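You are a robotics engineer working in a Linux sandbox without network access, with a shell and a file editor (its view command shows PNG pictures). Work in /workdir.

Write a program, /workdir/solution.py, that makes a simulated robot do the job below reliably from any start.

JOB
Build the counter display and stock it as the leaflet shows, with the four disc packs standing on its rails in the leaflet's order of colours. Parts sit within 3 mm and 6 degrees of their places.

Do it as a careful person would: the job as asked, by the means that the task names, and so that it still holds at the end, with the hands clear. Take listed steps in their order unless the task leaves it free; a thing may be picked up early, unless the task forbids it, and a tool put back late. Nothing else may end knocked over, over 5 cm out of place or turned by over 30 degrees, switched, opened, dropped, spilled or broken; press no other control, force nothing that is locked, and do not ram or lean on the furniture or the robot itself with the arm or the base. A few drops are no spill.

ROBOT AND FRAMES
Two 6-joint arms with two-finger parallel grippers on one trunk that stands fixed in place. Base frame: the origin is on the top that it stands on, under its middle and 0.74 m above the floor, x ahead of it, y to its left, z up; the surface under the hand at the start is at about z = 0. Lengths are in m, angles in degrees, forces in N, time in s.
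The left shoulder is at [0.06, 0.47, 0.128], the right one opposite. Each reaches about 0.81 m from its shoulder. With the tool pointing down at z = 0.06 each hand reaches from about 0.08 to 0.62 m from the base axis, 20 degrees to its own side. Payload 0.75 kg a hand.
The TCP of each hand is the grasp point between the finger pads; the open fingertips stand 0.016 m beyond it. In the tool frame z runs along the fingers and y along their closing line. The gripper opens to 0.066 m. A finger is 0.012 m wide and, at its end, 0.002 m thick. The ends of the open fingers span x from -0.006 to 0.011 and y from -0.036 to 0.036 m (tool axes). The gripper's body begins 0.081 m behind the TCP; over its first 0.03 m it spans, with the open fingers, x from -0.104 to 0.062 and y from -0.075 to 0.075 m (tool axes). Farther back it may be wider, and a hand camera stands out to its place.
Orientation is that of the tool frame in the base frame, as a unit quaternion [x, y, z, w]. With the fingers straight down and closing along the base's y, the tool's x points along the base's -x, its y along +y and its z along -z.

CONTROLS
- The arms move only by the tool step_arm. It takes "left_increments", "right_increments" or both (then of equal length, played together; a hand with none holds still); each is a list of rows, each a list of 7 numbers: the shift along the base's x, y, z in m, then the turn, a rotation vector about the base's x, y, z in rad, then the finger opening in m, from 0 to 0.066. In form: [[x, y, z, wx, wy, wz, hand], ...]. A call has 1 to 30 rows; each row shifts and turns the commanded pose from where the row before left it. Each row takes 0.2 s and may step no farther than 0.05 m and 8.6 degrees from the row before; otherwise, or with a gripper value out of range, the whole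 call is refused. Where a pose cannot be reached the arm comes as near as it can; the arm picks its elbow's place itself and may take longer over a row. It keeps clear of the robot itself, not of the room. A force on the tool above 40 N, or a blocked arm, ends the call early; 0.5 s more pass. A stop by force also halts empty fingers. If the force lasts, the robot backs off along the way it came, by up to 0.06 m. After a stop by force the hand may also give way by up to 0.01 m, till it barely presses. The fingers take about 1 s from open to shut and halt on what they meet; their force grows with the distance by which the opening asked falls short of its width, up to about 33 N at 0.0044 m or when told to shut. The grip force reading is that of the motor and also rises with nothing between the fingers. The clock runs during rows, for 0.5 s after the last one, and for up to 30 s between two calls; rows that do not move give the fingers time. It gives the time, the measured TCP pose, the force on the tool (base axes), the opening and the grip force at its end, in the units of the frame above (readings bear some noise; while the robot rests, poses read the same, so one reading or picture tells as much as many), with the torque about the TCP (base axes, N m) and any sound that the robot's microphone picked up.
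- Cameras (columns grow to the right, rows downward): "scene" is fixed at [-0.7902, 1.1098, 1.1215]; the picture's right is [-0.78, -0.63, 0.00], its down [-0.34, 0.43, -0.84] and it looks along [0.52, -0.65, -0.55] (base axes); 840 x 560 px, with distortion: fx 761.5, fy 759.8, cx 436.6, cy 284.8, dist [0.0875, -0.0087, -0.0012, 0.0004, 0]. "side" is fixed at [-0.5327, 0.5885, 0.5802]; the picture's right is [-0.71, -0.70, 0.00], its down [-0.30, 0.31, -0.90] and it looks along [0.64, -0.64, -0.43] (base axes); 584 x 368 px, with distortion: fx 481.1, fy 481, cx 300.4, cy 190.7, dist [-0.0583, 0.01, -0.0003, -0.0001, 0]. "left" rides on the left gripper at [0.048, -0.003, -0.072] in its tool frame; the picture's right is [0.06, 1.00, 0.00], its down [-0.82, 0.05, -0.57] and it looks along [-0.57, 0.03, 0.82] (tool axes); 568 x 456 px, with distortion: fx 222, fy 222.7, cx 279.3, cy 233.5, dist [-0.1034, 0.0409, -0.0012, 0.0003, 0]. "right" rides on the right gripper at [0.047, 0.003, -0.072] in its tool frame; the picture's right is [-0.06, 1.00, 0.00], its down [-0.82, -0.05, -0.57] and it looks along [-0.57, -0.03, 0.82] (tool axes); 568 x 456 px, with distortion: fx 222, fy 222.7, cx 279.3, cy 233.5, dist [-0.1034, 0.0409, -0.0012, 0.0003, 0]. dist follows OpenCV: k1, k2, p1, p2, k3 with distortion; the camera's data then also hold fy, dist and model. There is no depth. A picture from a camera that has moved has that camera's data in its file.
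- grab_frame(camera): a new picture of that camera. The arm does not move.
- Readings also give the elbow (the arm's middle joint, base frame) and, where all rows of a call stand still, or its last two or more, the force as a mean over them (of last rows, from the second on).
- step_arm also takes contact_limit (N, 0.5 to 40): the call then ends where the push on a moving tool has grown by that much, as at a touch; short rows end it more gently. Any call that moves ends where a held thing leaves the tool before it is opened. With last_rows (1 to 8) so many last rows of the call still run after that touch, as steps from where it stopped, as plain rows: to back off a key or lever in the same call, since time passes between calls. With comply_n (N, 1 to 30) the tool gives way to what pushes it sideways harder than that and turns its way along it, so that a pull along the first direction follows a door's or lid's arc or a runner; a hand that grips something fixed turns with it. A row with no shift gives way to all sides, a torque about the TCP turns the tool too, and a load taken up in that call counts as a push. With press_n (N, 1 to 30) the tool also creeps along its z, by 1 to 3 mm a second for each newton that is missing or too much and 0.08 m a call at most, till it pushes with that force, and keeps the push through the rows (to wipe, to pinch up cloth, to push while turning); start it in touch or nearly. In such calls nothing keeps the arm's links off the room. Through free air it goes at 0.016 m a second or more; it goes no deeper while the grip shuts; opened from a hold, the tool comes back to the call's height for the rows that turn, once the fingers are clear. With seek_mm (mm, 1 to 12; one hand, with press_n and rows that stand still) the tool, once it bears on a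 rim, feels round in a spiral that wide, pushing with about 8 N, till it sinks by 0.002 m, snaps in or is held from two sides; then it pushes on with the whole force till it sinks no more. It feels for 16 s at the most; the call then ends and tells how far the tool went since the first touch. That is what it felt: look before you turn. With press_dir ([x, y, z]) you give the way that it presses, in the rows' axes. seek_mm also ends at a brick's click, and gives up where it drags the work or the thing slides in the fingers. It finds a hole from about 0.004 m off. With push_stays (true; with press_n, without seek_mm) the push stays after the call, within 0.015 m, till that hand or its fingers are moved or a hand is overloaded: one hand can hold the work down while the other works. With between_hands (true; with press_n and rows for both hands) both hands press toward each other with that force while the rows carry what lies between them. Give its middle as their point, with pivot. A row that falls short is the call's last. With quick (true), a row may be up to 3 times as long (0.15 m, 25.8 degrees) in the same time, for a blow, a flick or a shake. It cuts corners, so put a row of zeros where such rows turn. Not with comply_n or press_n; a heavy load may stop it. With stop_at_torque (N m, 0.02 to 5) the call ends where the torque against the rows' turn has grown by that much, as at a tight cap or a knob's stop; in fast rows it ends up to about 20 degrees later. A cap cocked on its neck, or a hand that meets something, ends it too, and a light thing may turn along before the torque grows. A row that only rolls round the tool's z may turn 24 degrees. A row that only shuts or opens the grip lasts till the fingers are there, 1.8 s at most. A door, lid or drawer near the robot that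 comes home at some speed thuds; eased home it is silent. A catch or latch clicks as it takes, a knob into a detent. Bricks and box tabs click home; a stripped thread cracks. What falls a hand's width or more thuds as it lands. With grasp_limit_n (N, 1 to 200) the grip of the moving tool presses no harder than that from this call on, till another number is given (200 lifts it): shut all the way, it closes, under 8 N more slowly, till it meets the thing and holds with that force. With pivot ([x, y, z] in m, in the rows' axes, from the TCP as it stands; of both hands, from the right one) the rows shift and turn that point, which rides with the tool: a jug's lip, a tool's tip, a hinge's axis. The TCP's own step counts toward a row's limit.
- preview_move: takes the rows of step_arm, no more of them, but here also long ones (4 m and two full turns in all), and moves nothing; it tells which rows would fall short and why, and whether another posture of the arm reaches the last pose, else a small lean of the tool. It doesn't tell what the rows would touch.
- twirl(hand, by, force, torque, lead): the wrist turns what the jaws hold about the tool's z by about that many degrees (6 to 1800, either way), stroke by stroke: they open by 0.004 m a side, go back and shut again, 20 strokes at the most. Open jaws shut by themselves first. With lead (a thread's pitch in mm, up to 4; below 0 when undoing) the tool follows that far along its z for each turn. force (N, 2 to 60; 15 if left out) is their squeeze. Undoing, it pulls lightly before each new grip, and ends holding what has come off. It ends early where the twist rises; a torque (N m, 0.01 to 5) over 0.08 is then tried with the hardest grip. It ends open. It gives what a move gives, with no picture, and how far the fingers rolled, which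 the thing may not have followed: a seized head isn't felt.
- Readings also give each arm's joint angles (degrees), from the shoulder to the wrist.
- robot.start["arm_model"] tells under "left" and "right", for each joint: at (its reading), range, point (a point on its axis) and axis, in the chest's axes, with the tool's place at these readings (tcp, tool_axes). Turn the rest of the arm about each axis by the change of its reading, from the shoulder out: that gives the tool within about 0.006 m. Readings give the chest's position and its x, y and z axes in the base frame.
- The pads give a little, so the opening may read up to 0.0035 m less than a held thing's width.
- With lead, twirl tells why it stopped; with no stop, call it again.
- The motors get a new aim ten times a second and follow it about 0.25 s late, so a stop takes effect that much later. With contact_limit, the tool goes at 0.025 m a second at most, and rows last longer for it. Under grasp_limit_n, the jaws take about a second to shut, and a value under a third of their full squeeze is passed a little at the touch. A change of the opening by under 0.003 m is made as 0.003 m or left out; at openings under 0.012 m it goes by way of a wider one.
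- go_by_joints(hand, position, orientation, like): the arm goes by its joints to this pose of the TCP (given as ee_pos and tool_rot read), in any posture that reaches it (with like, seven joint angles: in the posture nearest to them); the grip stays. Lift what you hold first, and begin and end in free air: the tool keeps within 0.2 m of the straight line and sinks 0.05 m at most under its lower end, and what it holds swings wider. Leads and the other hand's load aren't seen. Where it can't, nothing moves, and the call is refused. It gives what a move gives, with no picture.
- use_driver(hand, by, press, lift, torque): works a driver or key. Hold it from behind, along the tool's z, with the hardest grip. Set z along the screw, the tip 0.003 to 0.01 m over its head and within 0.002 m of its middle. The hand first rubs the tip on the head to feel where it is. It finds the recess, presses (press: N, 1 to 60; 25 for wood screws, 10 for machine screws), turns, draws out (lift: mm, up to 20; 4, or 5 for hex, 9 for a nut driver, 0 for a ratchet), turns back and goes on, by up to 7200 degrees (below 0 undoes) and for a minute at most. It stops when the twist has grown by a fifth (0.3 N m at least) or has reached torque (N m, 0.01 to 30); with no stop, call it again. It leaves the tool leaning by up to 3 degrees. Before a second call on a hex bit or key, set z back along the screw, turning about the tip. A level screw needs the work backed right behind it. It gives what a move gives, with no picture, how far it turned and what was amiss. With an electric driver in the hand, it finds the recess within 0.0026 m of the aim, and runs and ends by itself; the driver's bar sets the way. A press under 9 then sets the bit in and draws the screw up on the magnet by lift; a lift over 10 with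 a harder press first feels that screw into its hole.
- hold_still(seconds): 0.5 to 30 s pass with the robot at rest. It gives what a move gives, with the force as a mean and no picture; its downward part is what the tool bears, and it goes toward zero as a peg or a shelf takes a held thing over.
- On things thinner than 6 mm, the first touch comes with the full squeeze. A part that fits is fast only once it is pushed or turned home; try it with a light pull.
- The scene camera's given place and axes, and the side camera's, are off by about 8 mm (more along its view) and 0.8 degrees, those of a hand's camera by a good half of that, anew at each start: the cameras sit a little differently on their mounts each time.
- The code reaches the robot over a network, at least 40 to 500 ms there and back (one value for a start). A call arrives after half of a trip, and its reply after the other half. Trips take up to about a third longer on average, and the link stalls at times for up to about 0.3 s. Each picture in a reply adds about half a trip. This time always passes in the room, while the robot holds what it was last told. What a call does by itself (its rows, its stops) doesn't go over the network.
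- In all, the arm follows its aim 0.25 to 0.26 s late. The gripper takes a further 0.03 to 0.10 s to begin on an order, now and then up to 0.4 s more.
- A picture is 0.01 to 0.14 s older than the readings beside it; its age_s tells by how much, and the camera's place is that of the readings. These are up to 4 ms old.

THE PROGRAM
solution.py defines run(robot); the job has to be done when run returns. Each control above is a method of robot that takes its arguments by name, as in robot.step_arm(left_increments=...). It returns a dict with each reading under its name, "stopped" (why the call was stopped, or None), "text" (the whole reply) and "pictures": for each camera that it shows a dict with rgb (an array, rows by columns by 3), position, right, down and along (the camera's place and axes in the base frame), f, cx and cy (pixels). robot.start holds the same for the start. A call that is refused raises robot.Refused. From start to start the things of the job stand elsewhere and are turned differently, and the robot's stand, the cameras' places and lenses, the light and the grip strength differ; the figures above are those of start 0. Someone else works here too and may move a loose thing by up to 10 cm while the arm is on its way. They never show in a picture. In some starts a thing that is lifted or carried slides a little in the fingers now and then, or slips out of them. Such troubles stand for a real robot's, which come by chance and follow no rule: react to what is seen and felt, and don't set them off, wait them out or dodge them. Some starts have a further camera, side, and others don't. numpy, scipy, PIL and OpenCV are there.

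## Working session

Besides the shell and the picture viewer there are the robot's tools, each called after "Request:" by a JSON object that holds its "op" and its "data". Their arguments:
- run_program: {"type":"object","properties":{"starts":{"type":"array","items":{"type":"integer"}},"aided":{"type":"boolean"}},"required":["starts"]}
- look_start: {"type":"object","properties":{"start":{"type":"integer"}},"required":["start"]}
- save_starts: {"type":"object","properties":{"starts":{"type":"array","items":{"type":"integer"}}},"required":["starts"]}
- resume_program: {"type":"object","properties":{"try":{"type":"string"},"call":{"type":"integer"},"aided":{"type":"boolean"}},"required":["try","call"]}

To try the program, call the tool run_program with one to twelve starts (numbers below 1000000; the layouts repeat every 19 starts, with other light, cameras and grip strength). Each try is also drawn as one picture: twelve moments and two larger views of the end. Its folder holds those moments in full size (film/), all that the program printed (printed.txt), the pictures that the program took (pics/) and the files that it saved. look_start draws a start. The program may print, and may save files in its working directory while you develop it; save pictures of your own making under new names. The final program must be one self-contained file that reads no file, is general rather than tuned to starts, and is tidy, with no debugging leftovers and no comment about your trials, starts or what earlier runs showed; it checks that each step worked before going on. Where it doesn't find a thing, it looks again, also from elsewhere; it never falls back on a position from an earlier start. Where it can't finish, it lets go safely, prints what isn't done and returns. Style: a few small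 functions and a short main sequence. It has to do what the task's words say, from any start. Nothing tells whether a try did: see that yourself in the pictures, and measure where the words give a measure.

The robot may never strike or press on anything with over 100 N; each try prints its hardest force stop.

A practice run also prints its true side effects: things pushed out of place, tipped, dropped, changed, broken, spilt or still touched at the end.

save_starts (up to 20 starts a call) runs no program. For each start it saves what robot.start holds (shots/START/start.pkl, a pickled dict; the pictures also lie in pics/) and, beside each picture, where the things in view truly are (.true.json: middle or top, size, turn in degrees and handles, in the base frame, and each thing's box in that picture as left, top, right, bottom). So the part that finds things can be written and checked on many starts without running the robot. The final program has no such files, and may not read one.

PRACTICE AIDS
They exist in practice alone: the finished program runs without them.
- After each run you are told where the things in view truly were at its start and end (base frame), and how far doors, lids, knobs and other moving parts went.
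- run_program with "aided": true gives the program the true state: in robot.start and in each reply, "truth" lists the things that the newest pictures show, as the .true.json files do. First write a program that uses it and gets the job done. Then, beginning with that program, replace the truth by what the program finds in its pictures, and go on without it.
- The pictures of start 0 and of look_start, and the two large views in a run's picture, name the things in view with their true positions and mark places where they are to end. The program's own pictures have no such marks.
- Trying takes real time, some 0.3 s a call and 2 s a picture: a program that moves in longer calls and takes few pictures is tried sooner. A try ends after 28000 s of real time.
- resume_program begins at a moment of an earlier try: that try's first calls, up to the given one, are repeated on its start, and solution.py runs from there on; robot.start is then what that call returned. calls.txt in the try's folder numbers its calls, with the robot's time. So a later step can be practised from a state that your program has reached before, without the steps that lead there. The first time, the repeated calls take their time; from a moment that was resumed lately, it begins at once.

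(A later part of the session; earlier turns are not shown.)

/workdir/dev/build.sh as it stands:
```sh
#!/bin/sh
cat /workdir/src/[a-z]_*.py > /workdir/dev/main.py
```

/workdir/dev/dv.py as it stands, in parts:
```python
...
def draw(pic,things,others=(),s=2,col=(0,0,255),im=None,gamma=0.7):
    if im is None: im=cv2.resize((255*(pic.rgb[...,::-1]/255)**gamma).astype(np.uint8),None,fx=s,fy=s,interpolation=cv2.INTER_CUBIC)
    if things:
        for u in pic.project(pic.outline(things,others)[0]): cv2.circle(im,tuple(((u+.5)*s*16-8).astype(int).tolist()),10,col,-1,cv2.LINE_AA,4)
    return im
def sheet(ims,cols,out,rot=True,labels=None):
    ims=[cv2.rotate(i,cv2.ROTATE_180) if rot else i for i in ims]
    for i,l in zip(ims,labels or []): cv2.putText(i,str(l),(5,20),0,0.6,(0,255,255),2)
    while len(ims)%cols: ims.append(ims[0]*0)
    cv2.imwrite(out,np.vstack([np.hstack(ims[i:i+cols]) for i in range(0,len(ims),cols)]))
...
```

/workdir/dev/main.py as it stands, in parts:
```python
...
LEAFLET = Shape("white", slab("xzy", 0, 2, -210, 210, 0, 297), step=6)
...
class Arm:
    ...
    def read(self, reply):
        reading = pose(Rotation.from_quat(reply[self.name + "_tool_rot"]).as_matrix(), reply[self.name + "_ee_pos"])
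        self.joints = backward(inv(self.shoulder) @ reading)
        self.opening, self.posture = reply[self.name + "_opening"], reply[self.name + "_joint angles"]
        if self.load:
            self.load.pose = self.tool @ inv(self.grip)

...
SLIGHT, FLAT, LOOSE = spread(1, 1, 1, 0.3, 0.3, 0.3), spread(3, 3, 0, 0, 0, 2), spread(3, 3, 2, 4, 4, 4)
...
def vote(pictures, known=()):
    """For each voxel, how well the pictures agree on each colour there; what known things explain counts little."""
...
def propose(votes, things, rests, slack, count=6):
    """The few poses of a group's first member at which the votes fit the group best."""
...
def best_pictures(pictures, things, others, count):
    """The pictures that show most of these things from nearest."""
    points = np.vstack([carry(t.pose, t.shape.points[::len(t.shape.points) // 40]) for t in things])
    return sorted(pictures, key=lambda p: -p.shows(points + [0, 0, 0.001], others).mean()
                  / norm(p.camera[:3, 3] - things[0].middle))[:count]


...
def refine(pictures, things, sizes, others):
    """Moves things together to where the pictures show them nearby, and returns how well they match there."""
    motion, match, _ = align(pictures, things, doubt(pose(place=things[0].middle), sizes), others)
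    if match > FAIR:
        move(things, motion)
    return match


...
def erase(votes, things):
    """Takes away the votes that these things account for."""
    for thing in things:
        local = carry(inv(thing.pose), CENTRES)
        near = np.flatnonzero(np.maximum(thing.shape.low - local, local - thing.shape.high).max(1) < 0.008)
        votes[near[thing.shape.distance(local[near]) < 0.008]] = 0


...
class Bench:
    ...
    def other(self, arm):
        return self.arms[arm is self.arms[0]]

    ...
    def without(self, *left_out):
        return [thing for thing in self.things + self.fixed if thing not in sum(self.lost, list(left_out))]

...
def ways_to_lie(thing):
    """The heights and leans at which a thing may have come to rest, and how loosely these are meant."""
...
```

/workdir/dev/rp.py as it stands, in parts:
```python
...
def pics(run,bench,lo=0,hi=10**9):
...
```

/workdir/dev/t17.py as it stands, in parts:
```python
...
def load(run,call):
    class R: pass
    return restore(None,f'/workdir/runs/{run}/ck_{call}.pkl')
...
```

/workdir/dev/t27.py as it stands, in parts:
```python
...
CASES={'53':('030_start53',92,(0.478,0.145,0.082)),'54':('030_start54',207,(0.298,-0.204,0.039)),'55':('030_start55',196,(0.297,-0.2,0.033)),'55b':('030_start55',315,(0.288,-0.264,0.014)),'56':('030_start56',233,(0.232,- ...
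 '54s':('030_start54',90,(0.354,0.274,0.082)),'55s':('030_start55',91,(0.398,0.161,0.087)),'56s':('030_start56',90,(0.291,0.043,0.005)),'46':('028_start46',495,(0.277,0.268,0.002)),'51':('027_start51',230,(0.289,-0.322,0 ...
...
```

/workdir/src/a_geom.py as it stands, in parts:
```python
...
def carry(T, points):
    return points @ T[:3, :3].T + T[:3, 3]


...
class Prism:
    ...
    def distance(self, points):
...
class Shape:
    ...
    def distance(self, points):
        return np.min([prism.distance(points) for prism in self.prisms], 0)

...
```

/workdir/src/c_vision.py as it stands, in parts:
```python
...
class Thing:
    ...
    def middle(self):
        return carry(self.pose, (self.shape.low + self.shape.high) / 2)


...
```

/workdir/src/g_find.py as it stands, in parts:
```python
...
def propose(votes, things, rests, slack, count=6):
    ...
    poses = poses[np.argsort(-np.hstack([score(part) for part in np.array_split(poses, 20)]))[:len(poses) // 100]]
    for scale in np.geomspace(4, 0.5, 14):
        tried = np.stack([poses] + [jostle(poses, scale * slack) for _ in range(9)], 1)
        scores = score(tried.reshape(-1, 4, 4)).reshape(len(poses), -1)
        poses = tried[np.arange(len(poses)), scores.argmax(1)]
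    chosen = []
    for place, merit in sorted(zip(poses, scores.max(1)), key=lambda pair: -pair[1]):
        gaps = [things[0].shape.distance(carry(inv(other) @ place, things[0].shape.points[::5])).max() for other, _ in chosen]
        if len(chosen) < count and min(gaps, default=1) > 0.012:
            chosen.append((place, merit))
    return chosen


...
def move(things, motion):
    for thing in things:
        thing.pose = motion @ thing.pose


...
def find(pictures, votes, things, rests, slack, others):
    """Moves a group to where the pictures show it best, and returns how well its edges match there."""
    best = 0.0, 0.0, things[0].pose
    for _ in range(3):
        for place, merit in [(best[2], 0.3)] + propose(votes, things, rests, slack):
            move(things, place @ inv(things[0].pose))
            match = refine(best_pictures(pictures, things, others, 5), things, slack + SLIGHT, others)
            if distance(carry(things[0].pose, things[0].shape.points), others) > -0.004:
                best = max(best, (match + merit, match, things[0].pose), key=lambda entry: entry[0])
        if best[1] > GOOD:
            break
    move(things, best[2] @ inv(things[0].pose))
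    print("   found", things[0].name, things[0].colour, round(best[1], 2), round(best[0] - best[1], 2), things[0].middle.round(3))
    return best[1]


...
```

```bash
cd /workdir && cat src/i_bench.py src/j_handle.py
```

```text
# ---------------------------------------------------------------- the bench and what is on it

UNKNOWN = Thing("unknown", Shape(None, slab("xyz", 0, 145, -100, 720, -700, 700), slab("xyz", 0, 270, 450, 720, -700, 700),
                                 step=500), np.eye(4))
MIDDLE = (0.29, 0.01, 0)
SPOTS = ((0.5, 0, 0.1), (0.46, 0.28, 0), (0.3, 0.38, 0), (0.15, 0.25, 0), (0.14, 0, 0))


class Bench:
    def __init__(self, robot):
        self.arms = []
        self.arms += [Arm(robot, "left", 470, self.arms), Arm(robot, "right", -470, self.arms)]
        self.tent = Thing("leaflet's back", TENT, shift(z=-500))
        self.fixed = [Thing("mast", MAST, np.eye(4)), Thing("wall", WALL, np.eye(4)), self.tent,
                      Thing("stand", STAND, shift(60, 470)), Thing("stand", STAND, shift(60, -470))]
        self.things = [Thing("base", BASE, shift(z=22))]
        self.lost, self.steps = [[self.base]], []

    @property
    def base(self):
        return self.things[0]

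    @property
    def free(self):
        return [arm for arm in self.arms if not arm.load]

    def look(self):
        return [arm.look() for arm in self.arms]

    def other(self, arm):
        return self.arms[arm is self.arms[0]]

    def named(self, name):
        return [thing for thing in self.things if thing.name == name]

    def group(self, carrier):
        return [carrier] + [thing for thing in self.things if thing.carrier is carrier]

    def hands(self):
        return [thing for arm in self.arms for thing in arm.body(arm.joints, arm.opening)]

    def without(self, *left_out):
        return [thing for thing in self.things + self.fixed if thing not in sum(self.lost, list(left_out))]

    def unknown(self):
        """The space to keep out of while something may be anywhere."""
        return [UNKNOWN] if self.lost else []

    def around(self, arm, *left_out):
        """All that one arm has to keep clear of, and that may hide something from its camera."""
        other = self.other(arm)
        return self.without(arm.load, *left_out) + other.body(other.joints, other.opening)

    def travel(self, arm, joints):
        things = self.around(arm) + self.unknown()
        load = carry(inv(arm.grip), arm.load.shape.points[::4]) if arm.load else np.zeros((0, 3))
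        arm.trim = np.zeros(6)
        arm.follow(arm.route(arm.joints, joints, lambda q: arm.clearance(q, max(arm.opening, arm.asked), things, load)),
                   0.6 if arm.load else 1.0, rest=3)

    def park(self, arm):
        if np.abs(arm.joints - arm.home).max() > 5:
            self.travel(arm, arm.home)

    def rest(self):
        """Parks both arms; one that the other has boxed in goes second."""
        for arm in self.arms:
            with contextlib.suppress(Trouble):
                self.park(arm)
        for arm in self.arms:
            self.park(arm)

    def views(self, arm, target, distances, count, avoid=()):
        """Joint angles, drawn at random, at which the hand is in the clear and its camera faces the target."""
        found, things = [], self.around(arm) + self.unknown() + list(avoid)
        for _ in range(40 * count):
            yaw, pitch, roll, far = RANDOM.uniform((-180, -30, -20, distances[0]), (180, 45, 20, distances[1]))
            tool = turn("z", yaw) @ turn("y", -pitch) @ turn("x", roll) @ DOWN
            tool[:3, 3] = target - tool[:3, :3] @ (arm.mount[:3, 3] + far * np.array([-0.35, 0, 0.94]))
            joints = arm.model.joints(tool)
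            if len(found) < count and margin(joints) > 10 and arm.clearance(joints, WIDE, things) > 0.025:
                found.append(joints)
        return found

    def tour(self, arm, targets, distances, each):
        """Pictures of each target from postures that differ as much as may be."""
        self.park(self.other(arm))
        stops, pictures, arm.asked = [], [], WIDE
        for target in targets:
            choice, chosen = np.array(self.views(arm, np.array(target), distances, 12 * each)), [0]
            while len(chosen) < min(each, len(choice)):
                chosen.append(norm((choice[:, None] - choice[chosen]) * [1, 1, 1, 1, 1, 0.5], axis=2).min(1).argmax())
            stops += [choice[i] for i in chosen if i < len(choice)]
        while stops:
            joints = stops.pop(np.argmin([np.abs((q - arm.joints) / [1, 1, 1, 2, 2, 2]).max() for q in stops]))
            try:
                self.travel(arm, joints)
                pictures.append(arm.look())
            except Trouble as trouble:
                print(f"A view was left out: {trouble}.")
        return pictures

    def survey(self, spots):
        return [picture for arm in self.free for picture in self.tour(
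            arm, np.array(spots) * [1, np.sign(arm.shoulder[1, 3]), 1], (0.27, 0.36), 2)]

    def circle(self, target, each):
        return [picture for arm in self.free for picture in self.tour(arm, [(*target[:2], 0.02)], (0.22, 0.34), each)]

    def watch(self, arm, things, avoid=()):
        """Brings a hand's camera to where it tells most about these things."""
        others, prior = self.around(arm, *things), inv(doubt(things[0].pose, LOOSE))

        def worth(joints):
            pixels, _, J = edge_terms(View(arm, joints, WIDE), things, others, 2000)
            J = J[np.unique(pixels // 4, axis=0, return_index=True)[1]]
            return np.linalg.slogdet(J.T @ J / 4 + prior)[1]

        arm.asked, middle = WIDE, np.mean([thing.middle for thing in things], 0)
        for joints in sorted(self.views(arm, middle, (0.15, 0.28), 120, avoid), key=worth)[::-1][:3]:
            with contextlib.suppress(Trouble):
                return self.travel(arm, joints)


def get_bearings(bench):
    """Finds the base, and from it the arms' errors; returns the pictures."""
    for arm in bench.arms:
        bench.park(arm)
        arm.anchor()
    base, target = bench.base, MIDDLE
    for _ in range(4):
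        pictures = bench.circle(target, 7)
        for arm in bench.arms:
            arm.tone = table_tone([picture for picture in pictures if picture.arm is arm])
        base.pose = propose(vote(pictures), [base], [shift(z=22)], FLAT)[0][0]
        if calibrate(bench.arms, base, pictures):
            return pictures
        target = base.middle
    raise Trouble("the base was not found")


def supplies():
    """The other things of the job in groups that stand together, each with its carrier first."""
    def carried(carrier, *parts):
        return [carrier] + [Thing(name, shape, place, carrier=carrier) for name, shape, place in parts]

    leaning = shift(z=5) @ turn("x", -29.3)
    return [carried(Thing("plan", PLAN, leaning), ("leaflet", LEAFLET, leaning)),
            carried(Thing("rack", RACK, shift(z=20)), ("side", SIDE, shift(-55, 0, 20)), ("side", SIDE, shift(0, 0, 20)),
                    ("tag", TAG, shift(52, 0, 20))),
            carried(Thing("sign rest", SIGN_REST, np.eye(4)), ("sign", SIGN, shift(z=5))),
            carried(Thing("rail rest", RAIL_REST, np.eye(4)), ("rail", RAIL, shift(0, -26, 19)), ("rail", RAIL, shift(0, 26, 19))),
            [Thing("pack rest", PACK_REST, np.eye(4))],
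            *[[Thing("pack", DISC, shift(z=35), colour)] for colour in PACK_COLOURS]]


LYING = {SIDE: [turn("y", angle) for angle in (0, 90, -90)], RAIL: [np.eye(4)], DISC: [np.eye(4), turn("y", 90)],
         SIGN: [np.eye(4), turn("x", 90)], TAG: [np.eye(4), turn("x", 90)]}


def ways_to_lie(thing):
    """The heights and leans at which a thing may have come to rest, and how loosely these are meant."""
    if thing.shape not in LYING:
        return [thing.pose], FLAT
    ways = []
    for way, lean, floor, _ in itertools.product(LYING[thing.shape], (0, 10, 25), (0, 0, 0.02), range(40)):
        way = nudge(spread(0, 0, 0, lean, lean, 0) * RANDOM.normal(size=6)) @ way
        ways.append(pose(place=(0, 0, floor - carry(way, thing.shape.points)[:, 2].min())) @ way)
    return ways, LOOSE


def search(bench, pictures):
    """Finds all that is lost, looking again from elsewhere for what does not show."""
    for attempt in range(3):
        if attempt:
            pictures = bench.survey((MIDDLE, *SPOTS)) + (pictures if attempt > 1 else [])
        votes = None
        for group in list(bench.lost):
            if votes is None:
                votes = vote(pictures, bench.without(*bench.fixed))
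                erase(votes, bench.without())
            if find(pictures, votes, group, *ways_to_lie(group[0]), bench.without(*bench.fixed)) > FAIR + 0.05:
                bench.lost.remove(group)
                erase(votes, group)
                if group[0].shape is PLAN:
                    bench.tent.pose, votes = group[0].pose @ turn("x", 29.3) @ shift(z=-5), None
        if not bench.lost:
            return pictures
    raise Trouble("not found: " + ", ".join(group[0].name for group in bench.lost))


def take_stock(bench):
    """Finds all the things of the job; returns the leaflet's order of colours."""
    pictures = get_bearings(bench)
    bench.lost = supplies()
    bench.things += sum(bench.lost, [])
    pictures, plan = search(bench, pictures + bench.survey(SPOTS)), bench.named("plan")[0]
    for _ in range(3):
        with contextlib.suppress(Trouble):
            return read_order(pictures, plan, bench.without(*bench.group(plan)))
        pictures = [picture for arm in bench.arms for picture in bench.tour(arm, [plan.middle], (0.18, 0.3), 3)]
    raise Trouble("the leaflet's order of colours could not be read")


# ---------------------------------------------------------------- handling parts

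LEAN = 12
PRESS = np.array([0, 0, -2.0])
# A tab's leading corners; how far it tips lengthwise; its depths and leans, and the depth that each must reach.
TABS = {SIDE: ([turn("z", a) @ shift(4.5, 0, -15) for a in (0, 180)], 0,
               [(4, LEAN, 1.5), (5, 0, 3), (10, 0, 7), (15, 0, 11)]),
        TAG: ([turn("z", -90) @ np.diag([1, s, 1, 1]) @ shift(2, 6.5, -15) for s in (1, -1)], 10,
              [(5, 8, 2), (8, 6, 3.5)])}
# The height at which a part meets its opening, and the half length and half width of that.
OPENINGS = {RAIL: (21, 2.5, 3), DISC: (14, 3, 4), SIGN: (38, 1.4, 1.1)}


def show(T):
    return (offset(T) / spread(1, 1, 1, 1, 1, 1)).round(1)


def close_on(arm, part, place, grip):
    """Slides the open fingers over a part and shuts them."""
    tool = place @ grip.tool
    arm.settle(tool @ shift(z=-32), 0.0015)
    arm.slide(tool, force=PRESS * (grip.flat and part.middle[2] < 0.06))
    arm.grasp(0.0)
    error = offset(inv(tool) @ arm.tool)
    print("      shut", show(inv(tool) @ arm.tool), arm.opening)
    if not arm.holds(grip.width):
        arm.grasp(grip.loose)
        raise Trouble(f"the fingers missed the {part.name}")
    arm.load, arm.chosen, arm.grip, part.carrier = part, grip, grip.tool @ nudge(error * [1, 0, 1, 0, 1, 0]), None


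def let_go(arm):
    """Takes the strain out of the arm, opens the fingers and draws them back."""
    arm.load, arm.side = None, np.zeros(6)
    arm.slide(arm.tool)
    away = arm.tool @ BACK
    arm.grasp(arm.chosen.snug)
    arm.slide(away)


def pick(bench, part, hold):
    """Grips a part where it stands and lifts it clear."""
    arm, grip = hold.arm, hold.grip
    bench.park(bench.other(arm))
    part.pose, arm.asked = hold.place, grip.loose
    bench.travel(arm, arm.model.joints(part.pose @ grip.tool @ BACK))
    before = part.pose
    pictures = [arm.look()]
    for thing, sizes in ((part.carrier or part, spread(4, 4, 0.5, 0.4, 0.4, 2)), (part, spread(1.5, 1.5, 0.3, 1, 1, 1))):
        match = refine(pictures, bench.group(thing), sizes, bench.around(arm, *bench.group(thing)))
        print("   pick", thing.name, round(match, 2), show(inv(before) @ part.pose))
        if match < FAIR:
            raise Missing(thing)
    close_on(arm, part, part.pose, grip)
    arm.slide(shift(z=HOVER[part.shape]) @ arm.tool, speed=0.5)


def see_grip(bench, arm, pictures):
    """Sees how the part lies in the fingers, searching wider where it seems to have slid."""
    part, best = arm.load, (0.0, np.eye(4))
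    before = part.pose
    for slack, handicap in ((1, 0), (3, 0.06), (8, 0.12)):
        sizes = spread(1.5 * slack, 1, 1.5 * slack, 1, 2.5 * slack, 1)
        motion, match, _ = align(pictures, [part], doubt(arm.tool @ shift(5, 0, 10), sizes), bench.without(part) + bench.hands())
        if match - handicap > best[0]:
            best = match - handicap, motion
        if best[0] > GOOD + 0.06:
            break
    print("      grip", slack, round(best[0], 2), show(inv(before) @ best[1] @ part.pose))
    if best[0] < FAIR:
        raise Trouble(f"the {part.name} was not seen in the fingers")
    part.pose = best[1] @ part.pose
    arm.grip = inv(part.pose) @ arm.tool


def see_display(bench, pictures):
    """Sees where the display stands, and corrects each picture's camera by what it shows of it."""
    display = bench.group(bench.base)
    frame = [thing for thing in display if thing.shape is not DISC]
    others, before = bench.without(*frame) + bench.hands(), bench.base.pose
    motion, match, _ = align(pictures, frame, doubt(before, spread(2, 2, 0.3, 0.1, 0.1, 1)), others)
    moved = [Thing(thing.name, thing.shape, motion @ thing.pose) for thing in frame]
    fits = [align([p], moved, doubt(p.camera, spread(1.3, 1.3, 1.3, 0.3, 0.3, 0.3)), others, 20) for p in pictures]
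    print("      display", round(match, 2), show(inv(before) @ motion @ before), *[f"{m:.2f} {show(inv(before) @ T @ before)[:3]}" for T, m, _ in fits])
    if max(match for _, match, _ in fits) < FAIR + 0.05:
        raise Missing(bench.base)
    move(display, motion)
    for picture, (error, match, _) in zip(pictures, fits):
        if match > FAIR:
            picture.camera = inv(error) @ picture.camera
    return pictures


def hand_over(bench, giver, taker, place, likeness):
    part, grip = giver.arm.load, taker.grip
    bench.park(taker.arm)
    bench.travel(giver.arm, giver.arm.model.joints(place @ giver.arm.grip))
    taker.arm.asked = grip.loose
    bench.travel(taker.arm, taker.arm.model.joints(part.pose @ likeness @ grip.tool @ BACK))
    see_grip(bench, giver.arm, bench.look())
    close_on(taker.arm, part, part.pose @ likeness, grip)
    let_go(giver.arm)
    bench.park(giver.arm)


def tuck_in(bench, arm, goal):
    """Leans a part so that a corner of its tab finds the slot, draws that corner to the wall and rights the part."""
    corners, tip, stages = TABS[arm.load.shape]

    def at(x, y, depth, lean=LEAN, yaw=0):
        return (goal @ corner @ shift(x, y * tip / 10, 15 - depth) @ turn("z", yaw) @ turn("y", lean)
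                @ turn("x", -tip * (lean == LEAN)) @ inv(corner) @ arm.grip)

    def where(t):
        print("      " + t, show(inv(corner) @ shift(z=-15) @ inv(goal) @ arm.load.pose @ corner))

    scores = []
    for corner in corners:
        scores.append(ease(arm, [(at(0, 0, depth), arm.opening) for depth in (4, -4)], bench.around(arm)))
    corner = corners[np.argmax(scores)]
    drag = PRESS + (goal @ corner)[:3, :2] @ [1.5, tip / 10]
    arm.settle(at(-2.5, -4, -5), 0.0015)
    arm.slide(at(-2.5, -4, 2), speed=0.5, force=PRESS); where("down")
    arm.slide(*[at(*xy, 3) for xy in np.linspace((-2.5, -4), (0.3, 0.5), 6)], force=drag); where("drag")
    arm.slide(*[at(0.3, 0.5, 4, LEAN, yaw) for yaw in (1, 2, 0, -2, 0, 1, -1, 0)], force=drag); where("yaw")
    for depth, lean, needed in stages:
        arm.slide(at(0.3, 0, depth, lean), force=PRESS + (drag - PRESS) * (lean > 6)); where("deeper")
        if (inv(goal) @ arm.load.pose @ corner)[2, 3] > -needed * MM:
            return False
    return True


def feel_in(bench, arm, goal):
    """Lowers a part step by step; where it is held up, it is lifted and tried wherever the opening may still be."""
    height, *window = OPENINGS[arm.load.shape]
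    spots = np.stack(np.meshgrid(*[np.arange(-4, 4.01, 0.1)] * 2), -1)
    chance, aim, bias = np.exp(-0.5 * ((spots / 1.3) ** 2).sum(2)), np.zeros(2), np.zeros(2)
    arm.settle(goal @ shift(z=height) @ arm.grip)
    for _ in range(30):
        target = max(height - 5, -2)
        arm.slide(goal @ shift(*(aim + bias), target) @ arm.grip, speed=0.7)
        *landed, height = (inv(goal) @ arm.load.pose)[:3, 3] / MM
        print("      feel", aim.round(1), show(inv(goal) @ arm.load.pose))
        if height < 2.5 and (arm.load.shape is not DISC or abs(landed[0]) < 1):
            arm.slide(goal @ shift(*landed) @ arm.grip, force=PRESS)
            return True
        bias = np.clip(bias + 0.35 * (aim - landed), -2.5, 2.5)
        if height < 2.5:
            aim = np.zeros(2)
        elif height > target + 2.5:
            for tried, weight in ((landed, 0.85), (aim, 0.15)):
                chance *= 1 - weight * np.exp(-0.5 * (((spots - tried) / window) ** 2).sum(2))
            aim = spots.reshape(-1, 2)[cv2.GaussianBlur(chance, (0, 0), 7 * window[0], None, 7 * window[1]).argmax()]
        else:
            continue
        arm.slide(shift(z=2.5) @ arm.tool, goal @ shift(*(aim + bias), height + 2.5) @ arm.grip)
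        height += 1
    return False


def miss(part, goal):
    """How far the farthest point of a part lies from where it belongs."""
    points = carry(inv(goal) @ part.pose, part.shape.points[::5])
    return np.abs(part.shape.distance(points)).max()


def is_home(bench, arm, place):
    """Whether the pictures show the held part in its place; the tag is let go half in, and drops home."""
    part = arm.load
    if part.shape is TAG:
        return True
    see_grip(bench, arm, see_display(bench, bench.look()))
    goal = bench.base.pose @ place
    print("   set", part.name, show(inv(goal) @ part.pose), round(miss(part, goal) / MM, 1))
    return miss(part, goal) < 0.004 and (part.shape is not DISC or abs((inv(goal) @ part.pose)[0, 3]) < 0.0018)


def set_in(bench, arm, place):
    """Sets the held part into its place on the base while the other hand's camera watches."""
    part, base, hover = arm.load, bench.base, shift(z=HOVER[arm.load.shape])
    tool = base.pose @ place @ entry(part.shape) @ arm.grip
    bench.park(bench.other(arm))
    bench.travel(arm, arm.model.joints(hover @ tool))
    bench.watch(bench.other(arm), [part], arm.body(arm.model.joints(tool @ BACK), WIDE))
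    for _ in range(5):
        see_grip(bench, arm, see_display(bench, bench.look()))
        if (tuck_in if part.shape in TABS else feel_in)(bench, arm, base.pose @ place) and is_home(bench, arm, place):
            let_go(arm)
            part.pose = base.pose @ place
            return
        arm.slide(pose(place=[0, 0, (hover @ base.pose @ place)[2, 3] - part.pose[2, 3]]) @ arm.tool, speed=0.5)
    raise Trouble(f"the {part.name} did not go in")
```

```bash
cd /workdir && cat src/k_job.py dev/runner.py dev/t27.py dev/t17.py dev/rp.py dev/t24.py
```

```text
# ---------------------------------------------------------------- the job

class Step:
    """One of the leaflet's steps: a place on the base, the parts that may go there, and the one that is seen to sit there."""

    def __init__(self, parts, place):
        self.parts, self.place, self.part = parts, place, None


def leaflet_steps(bench, order):
    ends = sorted((shift(-97), shift(97)), key=lambda place: (bench.base.pose @ place)[1, 3])
    packs = sorted(bench.named("pack"), key=lambda pack: order.index(pack.colour))
    return [*[Step(bench.named("side"), place) for place in ends],
            *[Step(bench.named("rail"), shift(0, y, 20)) for y in (14, -34)],
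            *[Step([pack], shift(41.5 * (i - 1.5), -10, 52)) for i, pack in enumerate(packs)],
            Step(bench.named("sign"), shift(0, 50, 78)), Step(bench.named("tag"), shift(0, -61.7, 0))]


def spare_parts(bench, step):
    """The parts that are left for a step, or the one that is in a hand for it."""
    return [arm.load for arm in bench.arms if arm.load] or [part for part in step.parts if part.carrier is not bench.base]


def best_drag(bench):
    """A hold on the base and a path to where all parts can be set in, if they cannot where it lies."""
    base, jobs = bench.base, []
    for i, step in enumerate(bench.steps):
        part = ([part for part in step.parts if part.carrier is not base] or [None])[-1]
        if not step.part and part.shape in (SIDE, SIGN, TAG):
            jobs.insert(0 if part.shape is TAG else len(jobs), (
                part, step.place, holds(bench.arms, part, part.pose, bench.without(part), False),
                [(earlier.parts[0].shape, earlier.place) for earlier in bench.steps[:i]]))
    things = bench.without(*bench.group(base), *[arm.load for arm in bench.arms])
    best = workability(bench.arms, base, jobs, things), None, None
    print("   workability", round(best[0], 2))
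    if best[0] < 0.15:
        handles = sorted(holds(bench.free, base, base.pose, bench.without(base), False), key=lambda hold: hold.score)
        for hold in {(hold.arm, hold.grip.tool[0, 3] > 0): hold for hold in handles}.values():
            for path in drags(base, hold, things)[::4]:
                handicap = 1 + 0.05 * len(path)
                score = workability(bench.arms, Thing(base.name, BASE, path[-1]), jobs, things, best[0] * handicap) / handicap
                best = max(best, (score, hold, path), key=lambda entry: entry[0])
        print("   drag", round(best[0], 2), best[1] and (best[1].arm.name, len(best[2]), best[2][-1][:2, 3].round(3), round(heading(best[2][-1]))))
    return best[1:]


def release_base(bench, arm):
    base = bench.base
    base.pose = shift(*base.pose[:2, 3] / MM, 22) @ turn("z", heading(base.pose))
    for step in bench.steps:
        if step.part:
            step.part.pose = base.pose @ step.place
    let_go(arm)


def place_base(bench):
    """Drags the base, by the wall beside an empty slot, to where the hands reach all of it."""
    hold, path = (None, None) if bench.steps[1].part else best_drag(bench)
    if hold:
        arm, base, display = hold.arm, bench.base, bench.group(bench.base)
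        pick(bench, base, hold)
        for place in path:
            tool = place @ arm.grip
            arm.slide(tool, speed=0.7, force=2 * unit(tool[:3, 3] - arm.tool[:3, 3]))
        release_base(bench, arm)
        if refine(bench.tour(arm, [base.middle], (0.22, 0.3), 2), display, 2 * FLAT, bench.without(*display)) < FAIR:
            raise Missing(base)


def inspect(bench, steps, parts):
    """Looks closely with each hand, and counts a step as done only if its part sits in its place."""
    pictures = []
    for arm in bench.arms:
        bench.rest()
        bench.watch(arm, parts)
        pictures.append(arm.look())
    bench.rest()
    see_display(bench, pictures)
    for step, part in zip(steps, parts):
        step.part, part.carrier, goal = None, None, bench.base.pose @ step.place
        match = refine(pictures, [part], spread(2, 2, 3, 2, 2, 2), bench.without(part))
        print("   inspected", part.name, round(match, 2), show(inv(goal) @ part.pose), round(miss(part, goal) / MM, 1))
        if match < FAIR:
            raise Missing(part)
        if miss(part, goal) < 0.0027:
            step.part, part.carrier, part.pose = part, bench.base, goal


def fit(bench, step):
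    """Brings whichever of a step's parts is handiest to its place, and looks at it there."""
    goal, options = bench.base.pose @ step.place, []
    for part in spare_parts(bench, step):
        if miss(part, goal) < 0.0027 and len(bench.free) == 2:
            return inspect(bench, [step], [part])
        things = bench.without(part)
        picks, sets = holds(bench.arms, part, part.pose, things, False), holds(bench.arms, part, goal, things, True)
        options.append((plan(picks, sets, part, things), picks, sets, part, things))
    way, picks, sets, part, things = max(options, key=lambda option: option[0][0])
    score, first, last, meeting_place = way if way[0] > 0 else relay(bench.arms, picks, sets, part, things)
    print(f"{part.name:5} {score:.2f}", *[f"{h.arm.name} {h.score:.2f} grip {GRIPS[part.shape].index(h.grip)}" for h in (first, last)], "HANDOVER" if meeting_place else "", len(picks), len(sets))
    place = None if last.place is None else inv(bench.base.pose) @ last.place
    if not first.arm.load:
        pick(bench, part, first)
    if meeting_place:
        hand_over(bench, first, last, *meeting_place)
    if place is not None:
        set_in(bench, last.arm, place)
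        inspect(bench, [step], [part])


def build(bench):
    """Does the steps in their order, until a last look at the loose parts finds none left to do."""
    place_base(bench)
    for _ in range(24):
        if all(step.part for step in bench.steps):
            loose = [step for step in bench.steps if step.part.shape in (DISC, SIGN)]
            inspect(bench, loose, [step.part for step in loose])
        todo = [step for step in bench.steps if not step.part]
        if not todo:
            return
        fit(bench, todo[0])
    raise Trouble("a part does not stay in its place")


def withdraw(bench):
    """Gets the hands clear after a trouble; returns what they no longer hold."""
    held = {arm.load for arm in bench.arms if arm.load}
    for arm in bench.arms:
        with contextlib.suppress(Trouble):
            arm.grasp(arm.asked)
        if arm.load is bench.base:
            release_base(bench, arm)
        elif arm.load and not arm.holds(arm.chosen.width):
            arm.load.pose, arm.load = shift(z=-500) @ arm.load.pose, None
    if bench.arms[0].load and bench.arms[0].load is bench.arms[1].load:
        let_go(bench.arms[0])
    for arm in bench.arms:
        away = shift(z=30) @ arm.tool if arm.load else arm.tool @ BACK
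        if arm.clearance(arm.joints, arm.opening, bench.around(arm)) < 0.02 and margin(arm.model.joints(away)) > 2:
            arm.slide(away, speed=0.5)
    bench.rest()
    return list(held - {arm.load for arm in bench.arms})


def recover(bench, trouble):
    """Withdraws the hands and finds again whatever is not where it was."""
    for thing in set(withdraw(bench) + ([trouble.thing] if isinstance(trouble, Missing) else [])):
        thing.carrier = None
        bench.lost.append(bench.group(thing))
    if bench.lost:
        search(bench, [picture for group in bench.lost for picture in bench.circle(group[0].middle, 5)])


def persevere(bench):
    """Builds the display, starting afresh from how things stand after each trouble."""
    trouble = None
    for _ in range(12):
        try:
            if trouble:
                print(f"Looking again, as {trouble}.")
                recover(bench, trouble)
            return build(bench)
        except Trouble as new:
            trouble = new
    raise trouble


def lay_down(bench, arm):
    """Lowers the held part onto a free spot of the table and lets it go there."""
    things = bench.around(arm)
    for x, y, yaw in RANDOM.uniform((120, -350, -180), (480, 350, 180), (2000, 3)):
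        tool = shift(x, y) @ turn("z", yaw) @ pose(arm.tool[:3, :3])
        points = carry(tool @ inv(arm.grip), arm.load.shape.points[::3])
        raised = pose(place=(0, 0, -points[:, 2].min()))
        tool, points = raised @ tool, carry(raised, points)
        if distance(points, things) > 0.025 and ease(arm, [(tool, WIDE), (tool @ BACK, WIDE)], things) > 0.2:
            bench.travel(arm, arm.model.joints(shift(z=50) @ tool))
            arm.slide(tool, speed=0.5)
            return let_go(arm)


def give_up(bench, reason):
    """Empties and parks the hands, and tells what is not done."""
    with contextlib.suppress(Trouble):
        withdraw(bench)
    for arm in bench.arms:
        with contextlib.suppress(Trouble):
            if arm.load:
                lay_down(bench, arm)
            bench.park(arm)
    missing = [step.parts[0].name for step in bench.steps if not step.part] if bench.steps else ["all parts"]
    print(f"Not finished, as {reason}. Not in place: {', '.join(missing) or 'none, but the last look failed'}.")


def run(robot):
    bench = Bench(robot)
    try:
        order = take_stock(bench)
        bench.steps = leaflet_steps(bench, order)
        persevere(bench)
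        print("The display is built and stocked:", ", ".join(order))
    except (Trouble, robot.Refused) as reason:
        give_up(bench, reason)
"""Dev harness: logging, overlays, checkpoints."""
import sys,os,pickle,time,traceback; sys.path.insert(0,'/workdir/dev')
import main as M
from main import *
from rec import Rec
import sv
np.set_printoptions(suppress=True,linewidth=200)
S1=spread(1,1,1,1,1,1)
NAMED={id(v):k for k,v in vars(M).items() if isinstance(v,(Shape,Thing))}
for sh,gs in GRIPS.items():
    for i,g in enumerate(gs): NAMED[id(g)]=(NAMED[id(sh)],i)
class Pk(pickle.Pickler):
    def persistent_id(s,o): return 'robot' if isinstance(o,Rec) else NAMED.get(id(o))
def save(robot,state,tag=''):
    Pk(open(f'ck_{robot.n}.pkl','wb')).dump(state); print('CHECKPOINT',robot.n,tag)
def restore(robot,path):
    class Un(pickle.Unpickler):
        def persistent_load(s,k): return robot if k=='robot' else getattr(M,k) if isinstance(k,str) else GRIPS[getattr(M,k[0])][k[1]]
    return Un(open(path,'rb')).load()
COUNT=[0]; _align=M.align; ON=[True]
def align_hook(pictures,things,cov,others=(),tries=60):
    r=_align(pictures,things,cov,others,tries)
    if ON[0] and len(pictures)<=2 and tries==60:
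        th=[Thing(t.name,t.shape,r[0]@t.pose) for t in things]; COUNT[0]+=1
        os.makedirs('my',exist_ok=True)
        sv.sheet([sv.draw(p,th,others,s=1.5) for p in pictures],len(pictures),f'my/{COUNT[0]:03d}_{things[0].name}.jpg',labels=[f'{COUNT[0]} {things[0].name} {r[1]:.2f}'])
    return r
M.align=align_hook

def resume(robot,run,call):
    """Restores the checkpoint of a try; numbers calls on from there."""
    robot=Rec(robot); robot.n=call
    return robot,restore(robot,f'/workdir/runs/{run}/ck_{call}.pkl')
import builtins
_print=builtins.print
def quiet():
    """Sends prints to debug.txt; say() prints to both."""
    f=open('debug.txt','w')
    def p(*a,**k): _print(*a,file=f,flush=True)
    builtins.print=p
def say(*a):
    if builtins.print is not _print: builtins.print(*a)
    _print(*a)

def hooks(robot,limit=4):
    """Checkpoints after each fit and before each recovery."""
    fit0,rec0=M.fit,M.recover; n=[0]
    def fit1(bench,step):
        fit0(bench,step); save(robot,bench,f'fit {bench.steps.index(step)}')
    def rec1(bench,trouble):
        save(robot,(bench,getattr(trouble,'thing',None)),'trouble'); n[0]+=1
        say('TROUBLE',robot.n,[bool(s.part) for s in bench.steps].index(False) if not all(s.part for s in bench.steps) else 'end',trouble)
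        if n[0]>limit: raise SystemExit
        rec0(bench,trouble)
    M.fit,M.recover=fit1,rec1
def whole(robot,limit=4):
    robot=Rec(robot); t0=time.process_time(); quiet(); hooks(robot,limit)
    bench=Bench(robot); bench.steps=leaflet_steps(bench,take_stock(bench)); save(robot,bench,'stock')
    go_on(bench)
def go_on(bench):
    try: M.persevere(bench); say('DONE',round(time.process_time()))
    except (Trouble,SystemExit) as e: say('GAVE UP',e)
def carry_on(robot,run,call,limit=4):
    robot,state=resume(robot,run,call); quiet(); hooks(robot,limit)
    if isinstance(state,tuple):
        state,thing=state
        try: M.recover(state,Missing(thing) if thing else Trouble('resumed'))
        except Trouble as e: say('recover failed',e)
    go_on(state)

def droppy(steps,seed=0):
    """Practice only: opens the fingers part way through the first carry of these steps."""
    rng=np.random.default_rng(seed); todo=set(steps); travel0=Bench.travel
    def travel(bench,arm,joints):
        i=[bool(s.part) for s in bench.steps].index(False) if bench.steps and not all(s.part for s in bench.steps) else -1
        if arm.load and i in todo:
            todo.discard(i); things=bench.around(arm); load=carry(inv(arm.grip),arm.load.shape.points[::4])
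            path=arm.route(arm.joints,joints,lambda q: arm.clearance(q,arm.opening,things,load))
            f=rng.uniform(0.05,0.6); k=int(np.argmax([np.abs(b-a).max() for a,b in zip(path,path[1:])])) if len(path)>1 else 0
            arm.follow(path[:k+1]+[path[k]+f*(path[min(k+1,len(path)-1)]-path[k])],0.6)
            say('DROP',arm.robot.n,arm.load.name,arm.load.middle.round(3))
            with contextlib.suppress(Trouble): arm.grasp(arm.chosen.width+0.01)
            arm.grasp(0.0)
        travel0(bench,arm,joints)
    Bench.travel=travel
from rp import *
from t17 import load
import sys
CASES={'53':('030_start53',92,(0.478,0.145,0.082)),'54':('030_start54',207,(0.298,-0.204,0.039)),'55':('030_start55',196,(0.297,-0.2,0.033)),'55b':('030_start55',315,(0.288,-0.264,0.014)),'56':('030_start56',233,(0.232,-0.216,0.033)),
 '54s':('030_start54',90,(0.354,0.274,0.082)),'55s':('030_start55',91,(0.398,0.161,0.087)),'56s':('030_start56',90,(0.291,0.043,0.005)),'46':('028_start46',495,(0.277,0.268,0.002)),'51':('027_start51',230,(0.289,-0.322,0.027))}
for key in sys.argv[1:]:
    run,call,true=CASES[key]
    bench,thing=load(run,call); part=thing or [a.load for a in bench.arms if a.load][0]
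    for a in bench.arms: a.load=None
    P=pics(run,bench,call)[:10]; part.carrier=None; bench.lost=[[part]]; t=time.time()
    votes=vote(P,bench.without(*bench.fixed)); erase(votes,bench.without())
    print(key,true)
    for k in range(2):
        part.pose=shift(z=-500)@part.pose
        find(P,votes,[part],*ways_to_lie(part),bench.without(*bench.fixed))
    print('  ',round(time.time()-t),'s',flush=True)
    sv.sheet([sv.crop(p,[part],bench.without(*bench.fixed),260) for p in P],10,f'/workdir/v/f_{key}.png')
from runner import *
import builtins
def load(run,call):
    class R: pass
    return restore(None,f'/workdir/runs/{run}/ck_{call}.pkl')
if __name__=='__main__':
    bench,order,i=load('020_start50',159)
    for arm in bench.arms: print(arm.name,arm.joints.round(),arm.tool[:3,3].round(3),arm.opening)
    arm=bench.arms[1]; things=bench.around(arm)
    for t in things:
        print(t.name,round(arm.clearance(arm.joints,arm.opening,[t]),3),round(arm.clearance(arm.home,arm.opening,[t]),3),end='; ')
    for s in np.linspace(0,1,21):
        q=arm.joints+(arm.home-arm.joints)*s
        print(s.round(2),arm.model.tool(q)[:3,3].round(3),sorted([(round(arm.clearance(q,arm.opening,[t]),3),t.name) for t in things])[:2])
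"""Offline: rebuilds the pictures of a run."""
import json,glob,pickle
from runner import *
from PIL import Image
class R:
    def __init__(s,start): s.start=start
def bench_of(run): return Bench(R(pickle.load(open(f'/workdir/runs/{run}/start.pkl','rb'))))
def pics(run,bench,lo=0,hi=10**9):
    L=[json.loads(l) for l in open(f'/workdir/runs/{run}/log.jsonl')]
    fs=sorted((f for f in glob.glob(f'/workdir/runs/{run}/pics/*.png') if not f.split('/')[-1].startswith('000')),key=lambda f:int(f.split('/')[-1].split('_')[0]))
    G=[d for d in L if d['call']=='grab_frame']; fs=fs[len(fs)-len(G):]; out=[]; last=None; k=0
    for d in L:
        if 'left_ee_pos' in d: last=d
        if d['call']=='grab_frame':
            f=fs[k]; k+=1
            if lo<=d['n']<=hi:
                arm=bench.arms[d['args']['camera']=='right']; arm.read(last)
                p=Picture(arm,arm.joints,arm.opening,np.array(Image.open(f).convert('RGB'))); p.n=d['n']; out.append(p)
    return out
def calibrated(run):
    bench=bench_of(run); P=pics(run,bench); first=P[:14]
    for arm in bench.arms: arm.tone=table_tone([p for p in first if p.arm is arm])
    bench.base.pose=propose(vote(first),[bench.base],[shift(z=22)],FLAT)[0][0]
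    calibrate(bench.arms,bench.base,first)
    for p in P: p.place()
    return bench,P
from rp import *
import sys,time
for run in sys.argv[1:]:
    print(run); bench,P=calibrated(run); P=P[:34]; t=time.time()
    bench.lost=supplies(); bench.things+=sum(bench.lost,[])
    bench.survey=lambda spots:1/0
    try: search(bench,P)
    except ZeroDivisionError: print('LOST',[g[0].name for g in bench.lost])
    print(round(time.time()-t),'s')
```

```bash
cd /workdir && sh dev/build.sh; cat > dev/t28.py <<'E'
from rp import *
from t17 import load
import sys
from t27 import CASES
E
sed -i 's/^for key in sys.argv\[1:\]:/for key in (sys.argv[1:] if __name__=="__main__" else []):/' dev/t27.py
cat >> dev/t28.py <<'E'
for key in sys.argv[1:]:
    run,call,true=CASES[key]
    bench,thing=load(run,call); part=thing or [a.load for a in bench.arms if a.load][0]
    for a in bench.arms: a.load=None
    P=pics(run,bench,call)[:10]; part.carrier=None; bench.lost=[[part]]; t=time.time()
    others=bench.without(*bench.fixed)
    votes=vote(P,others); erase(votes,bench.without())
    print(key,true)
    rests,slack=ways_to_lie(part)
    for place,merit in propose(votes,[part],rests,slack):
        part.pose=place; m0=part.middle
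        match=refine(best_pictures(P,[part],others,5),[part],slack+SLIGHT,others)
        d=sorted((round(distance(carry(part.pose,part.shape.points),[o]),4),o.name) for o in others)[:2]
        print('  ',round(merit,2),round(match,2),m0.round(3),part.middle.round(3),d)
    sv.sheet([sv.draw(p,[t for t in others if t.shape is not LEAFLET],[],s=1) for p in P[:6]],3,f'/workdir/v/g_{key}.png')
E
cd dev && python t28.py 55s 56s 53
```

```text
55s (0.398, 0.161, 0.087)
   0.34 0.09 [0.331 0.523 0.109] [0.331 0.523 0.109] [(0.03, 'base'), (0.03, 'leaflet')]
   0.34 0.09 [0.331 0.535 0.103] [0.331 0.535 0.103] [(0.03, 'base'), (0.03, 'leaflet')]
   0.34 0.08 [0.336 0.539 0.1  ] [0.336 0.539 0.1  ] [(0.03, 'base'), (0.03, 'leaflet')]
   0.34 0.08 [0.331 0.542 0.1  ] [0.331 0.542 0.1  ] [(0.03, 'base'), (0.03, 'leaflet')]
   0.34 0.12 [0.33  0.539 0.1  ] [0.33  0.539 0.1  ] [(0.03, 'base'), (0.03, 'leaflet')]
   0.33 0.09 [0.329 0.549 0.1  ] [0.329 0.549 0.1  ] [(0.03, 'base'), (0.03, 'leaflet')]
56s (0.291, 0.043, 0.005)
   0.49 0.81 [0.291 0.045 0.006] [0.291 0.043 0.005] [(np.float64(-0.0092), 'pack'), (np.float64(0.0044), 'base')]
   0.44 0.82 [0.29  0.043 0.012] [0.291 0.043 0.005] [(np.float64(-0.0091), 'pack'), (np.float64(0.0045), 'base')]
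   0.44 0.18 [0.282 0.056 0.016] [0.282 0.056 0.016] [(np.float64(-0.0093), 'pack'), (np.float64(-0.0068), 'base')]
   0.43 0.2 [0.278 0.055 0.005] [0.278 0.055 0.005] [(np.float64(-0.0089), 'base'), (np.float64(-0.0055), 'pack')]
   0.42 0.17 [0.285 0.051 0.021] [0.285 0.051 0.021] [(np.float64(-0.006), 'pack'), (np.float64(0.0037), 'base')]
   0.41 0.81 [0.292 0.047 0.008] [0.291 0.043 0.005] [(np.float64(-0.0094), 'pack'), (np.float64(0.0045), 'base')]
53 (0.478, 0.145, 0.082)
   0.5 0.3 [0.471 0.134 0.082] [0.471 0.134 0.082] [(np.float64(0.0014), 'leaflet'), (np.float64(0.0052), 'base')]
   0.48 0.32 [0.467 0.136 0.084] [0.467 0.136 0.084] [(np.float64(-0.0004), 'leaflet'), (np.float64(0.0051), 'base')]
   0.48 0.24 [0.473 0.133 0.073] [0.473 0.133 0.073] [(np.float64(-0.001), 'leaflet'), (np.float64(0.0042), 'base')]
   0.48 0.26 [0.468 0.137 0.084] [0.468 0.137 0.084] [(np.float64(-0.0001), 'leaflet'), (np.float64(0.0023), 'base')]
   0.48 0.26 [0.468 0.132 0.085] [0.468 0.132 0.085] [(np.float64(-0.0001), 'base'), (np.float64(-0.0), 'leaflet')]
   0.47 0.26 [0.464 0.133 0.088] [0.464 0.133 0.088] [(np.float64(0.0047), 'base'), (np.float64(0.0086), 'leaflet')]
```

View /workdir/v/g_55s.png

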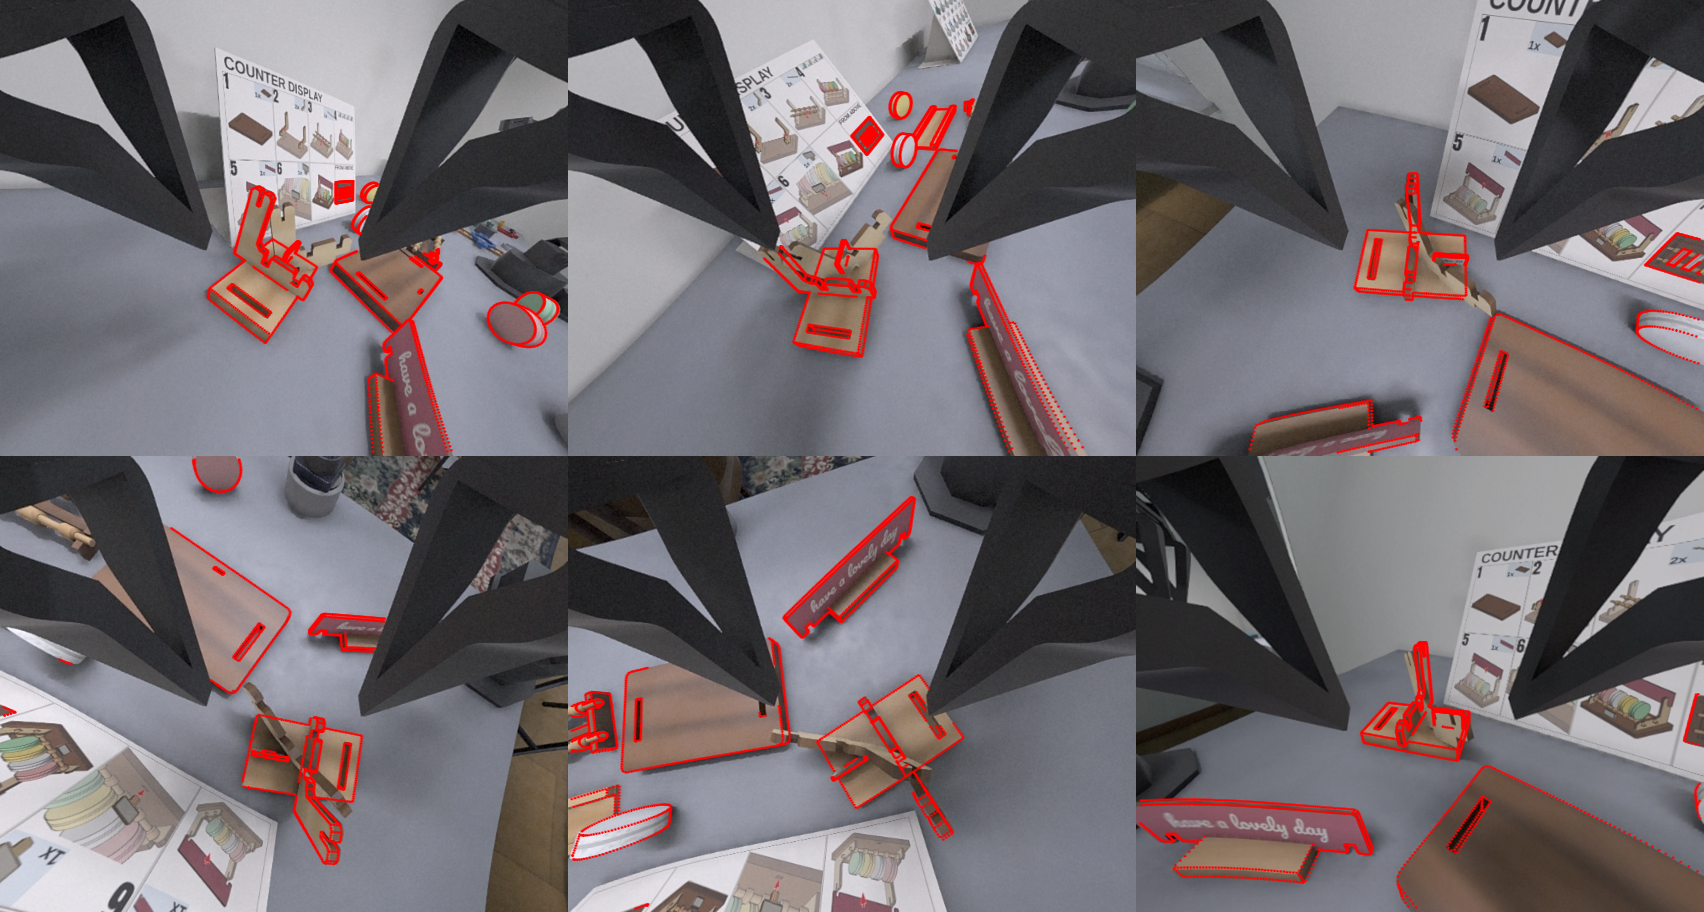

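```bash
cd /workdir && python - <<'E'
import re
p='src/g_find.py'; s=open(p).read()
s=s.replace("""        if len(chosen) < count and min(gaps, default=1) > 0.012:""","""        if len(chosen) < count and min(gaps, default=1) > 0.012 * len(chosen):""")
s=s.replace("""    best = 0.0, 0.0, things[0].pose
    for _ in range(3):
        for place, merit in [(best[2], 0.3)] + propose(votes, things, rests, slack):
            move(things, place @ inv(things[0].pose))
            match = refine(best_pictures(pictures, things, others, 5), things, slack + SLIGHT, others)
            if distance(carry(things[0].pose, things[0].shape.points), others) > -0.004:
""","""    best, alike = (0.0, 0.0, things[0].pose), [other for other in others if other.colour == things[0].colour]
    for width in (1, 2, 3):
        for place, merit in [(best[2], 0.3)] + propose(votes, things, rests, slack):
            move(things, place @ inv(things[0].pose))
            match = refine(best_pictures(pictures, things, others, 5), things, width * slack + SLIGHT, others)
            if distance(carry(things[0].pose, things[0].shape.points), alike) > -0.004:
""")
open(p,'w').write(s)
E
sh dev/build.sh; cd dev; (python t27.py 53 55s 56s 54s 46 > /tmp/a.txt &  python t27.py 54 55 55b 56 51 > /tmp/b.txt; wait); cat /tmp/a.txt /tmp/b.txt
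```

```text
53 (0.478, 0.145, 0.082)
   found side beech 0.73 0.45 [0.478 0.145 0.08 ]
   found side beech 0.72 0.44 [0.478 0.145 0.08 ]
   27 s
55s (0.398, 0.161, 0.087)
   found side beech 0.18 0.35 [0.338 0.538 0.097]
   found side beech 0.3 0.33 [0.356 0.573 0.045]
   45 s
56s (0.291, 0.043, 0.005)
   found side beech 0.81 0.52 [0.291 0.043 0.005]
   found side beech 0.8 0.51 [0.291 0.043 0.005]
   21 s
54s (0.354, 0.274, 0.082)
   found side beech 0.84 0.4 [0.354 0.274 0.082]
   found side beech 0.84 0.41 [0.354 0.274 0.082]
   18 s
46 (0.277, 0.268, 0.002)
   found tag beech 0.75 0.58 [0.279 0.266 0.001]
   found tag beech 0.78 0.54 [0.279 0.266 0.   ]
   13 s
54 (0.298, -0.204, 0.039)
   found rail beech 0.74 0.65 [ 0.295 -0.203  0.039]
   found rail beech 0.71 0.63 [ 0.295 -0.203  0.039]
   21 s
55 (0.297, -0.2, 0.033)
   found rail beech 0.62 0.56 [ 0.298 -0.2    0.031]
   found rail beech 0.61 0.57 [ 0.297 -0.2    0.031]
   51 s
55b (0.288, -0.264, 0.014)
   found rail beech 0.6 0.68 [ 0.284 -0.263  0.015]
   found rail beech 0.61 0.69 [ 0.285 -0.263  0.015]
   50 s
56 (0.232, -0.216, 0.033)
   found rail beech 0.69 0.64 [ 0.235 -0.216  0.034]
   found rail beech 0.69 0.61 [ 0.235 -0.216  0.034]
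   16 s
51 (0.289, -0.322, 0.027)
   found rail beech 0.69 0.38 [ 0.289 -0.322  0.027]
   found rail beech 0.67 0.4 [ 0.289 -0.322  0.027]
   14 s/workdir/dev/sv.py:30: RuntimeWarning: divide by zero encountered in scalar divide
  px=pic.project(np.vstack([carry(t.pose,t.shape.points) for t in things])); c=(px.min(0)+px.max(0))/2; r=(px.max(0)-px.min(0)).max()/2*pad; s=size/2/r
```

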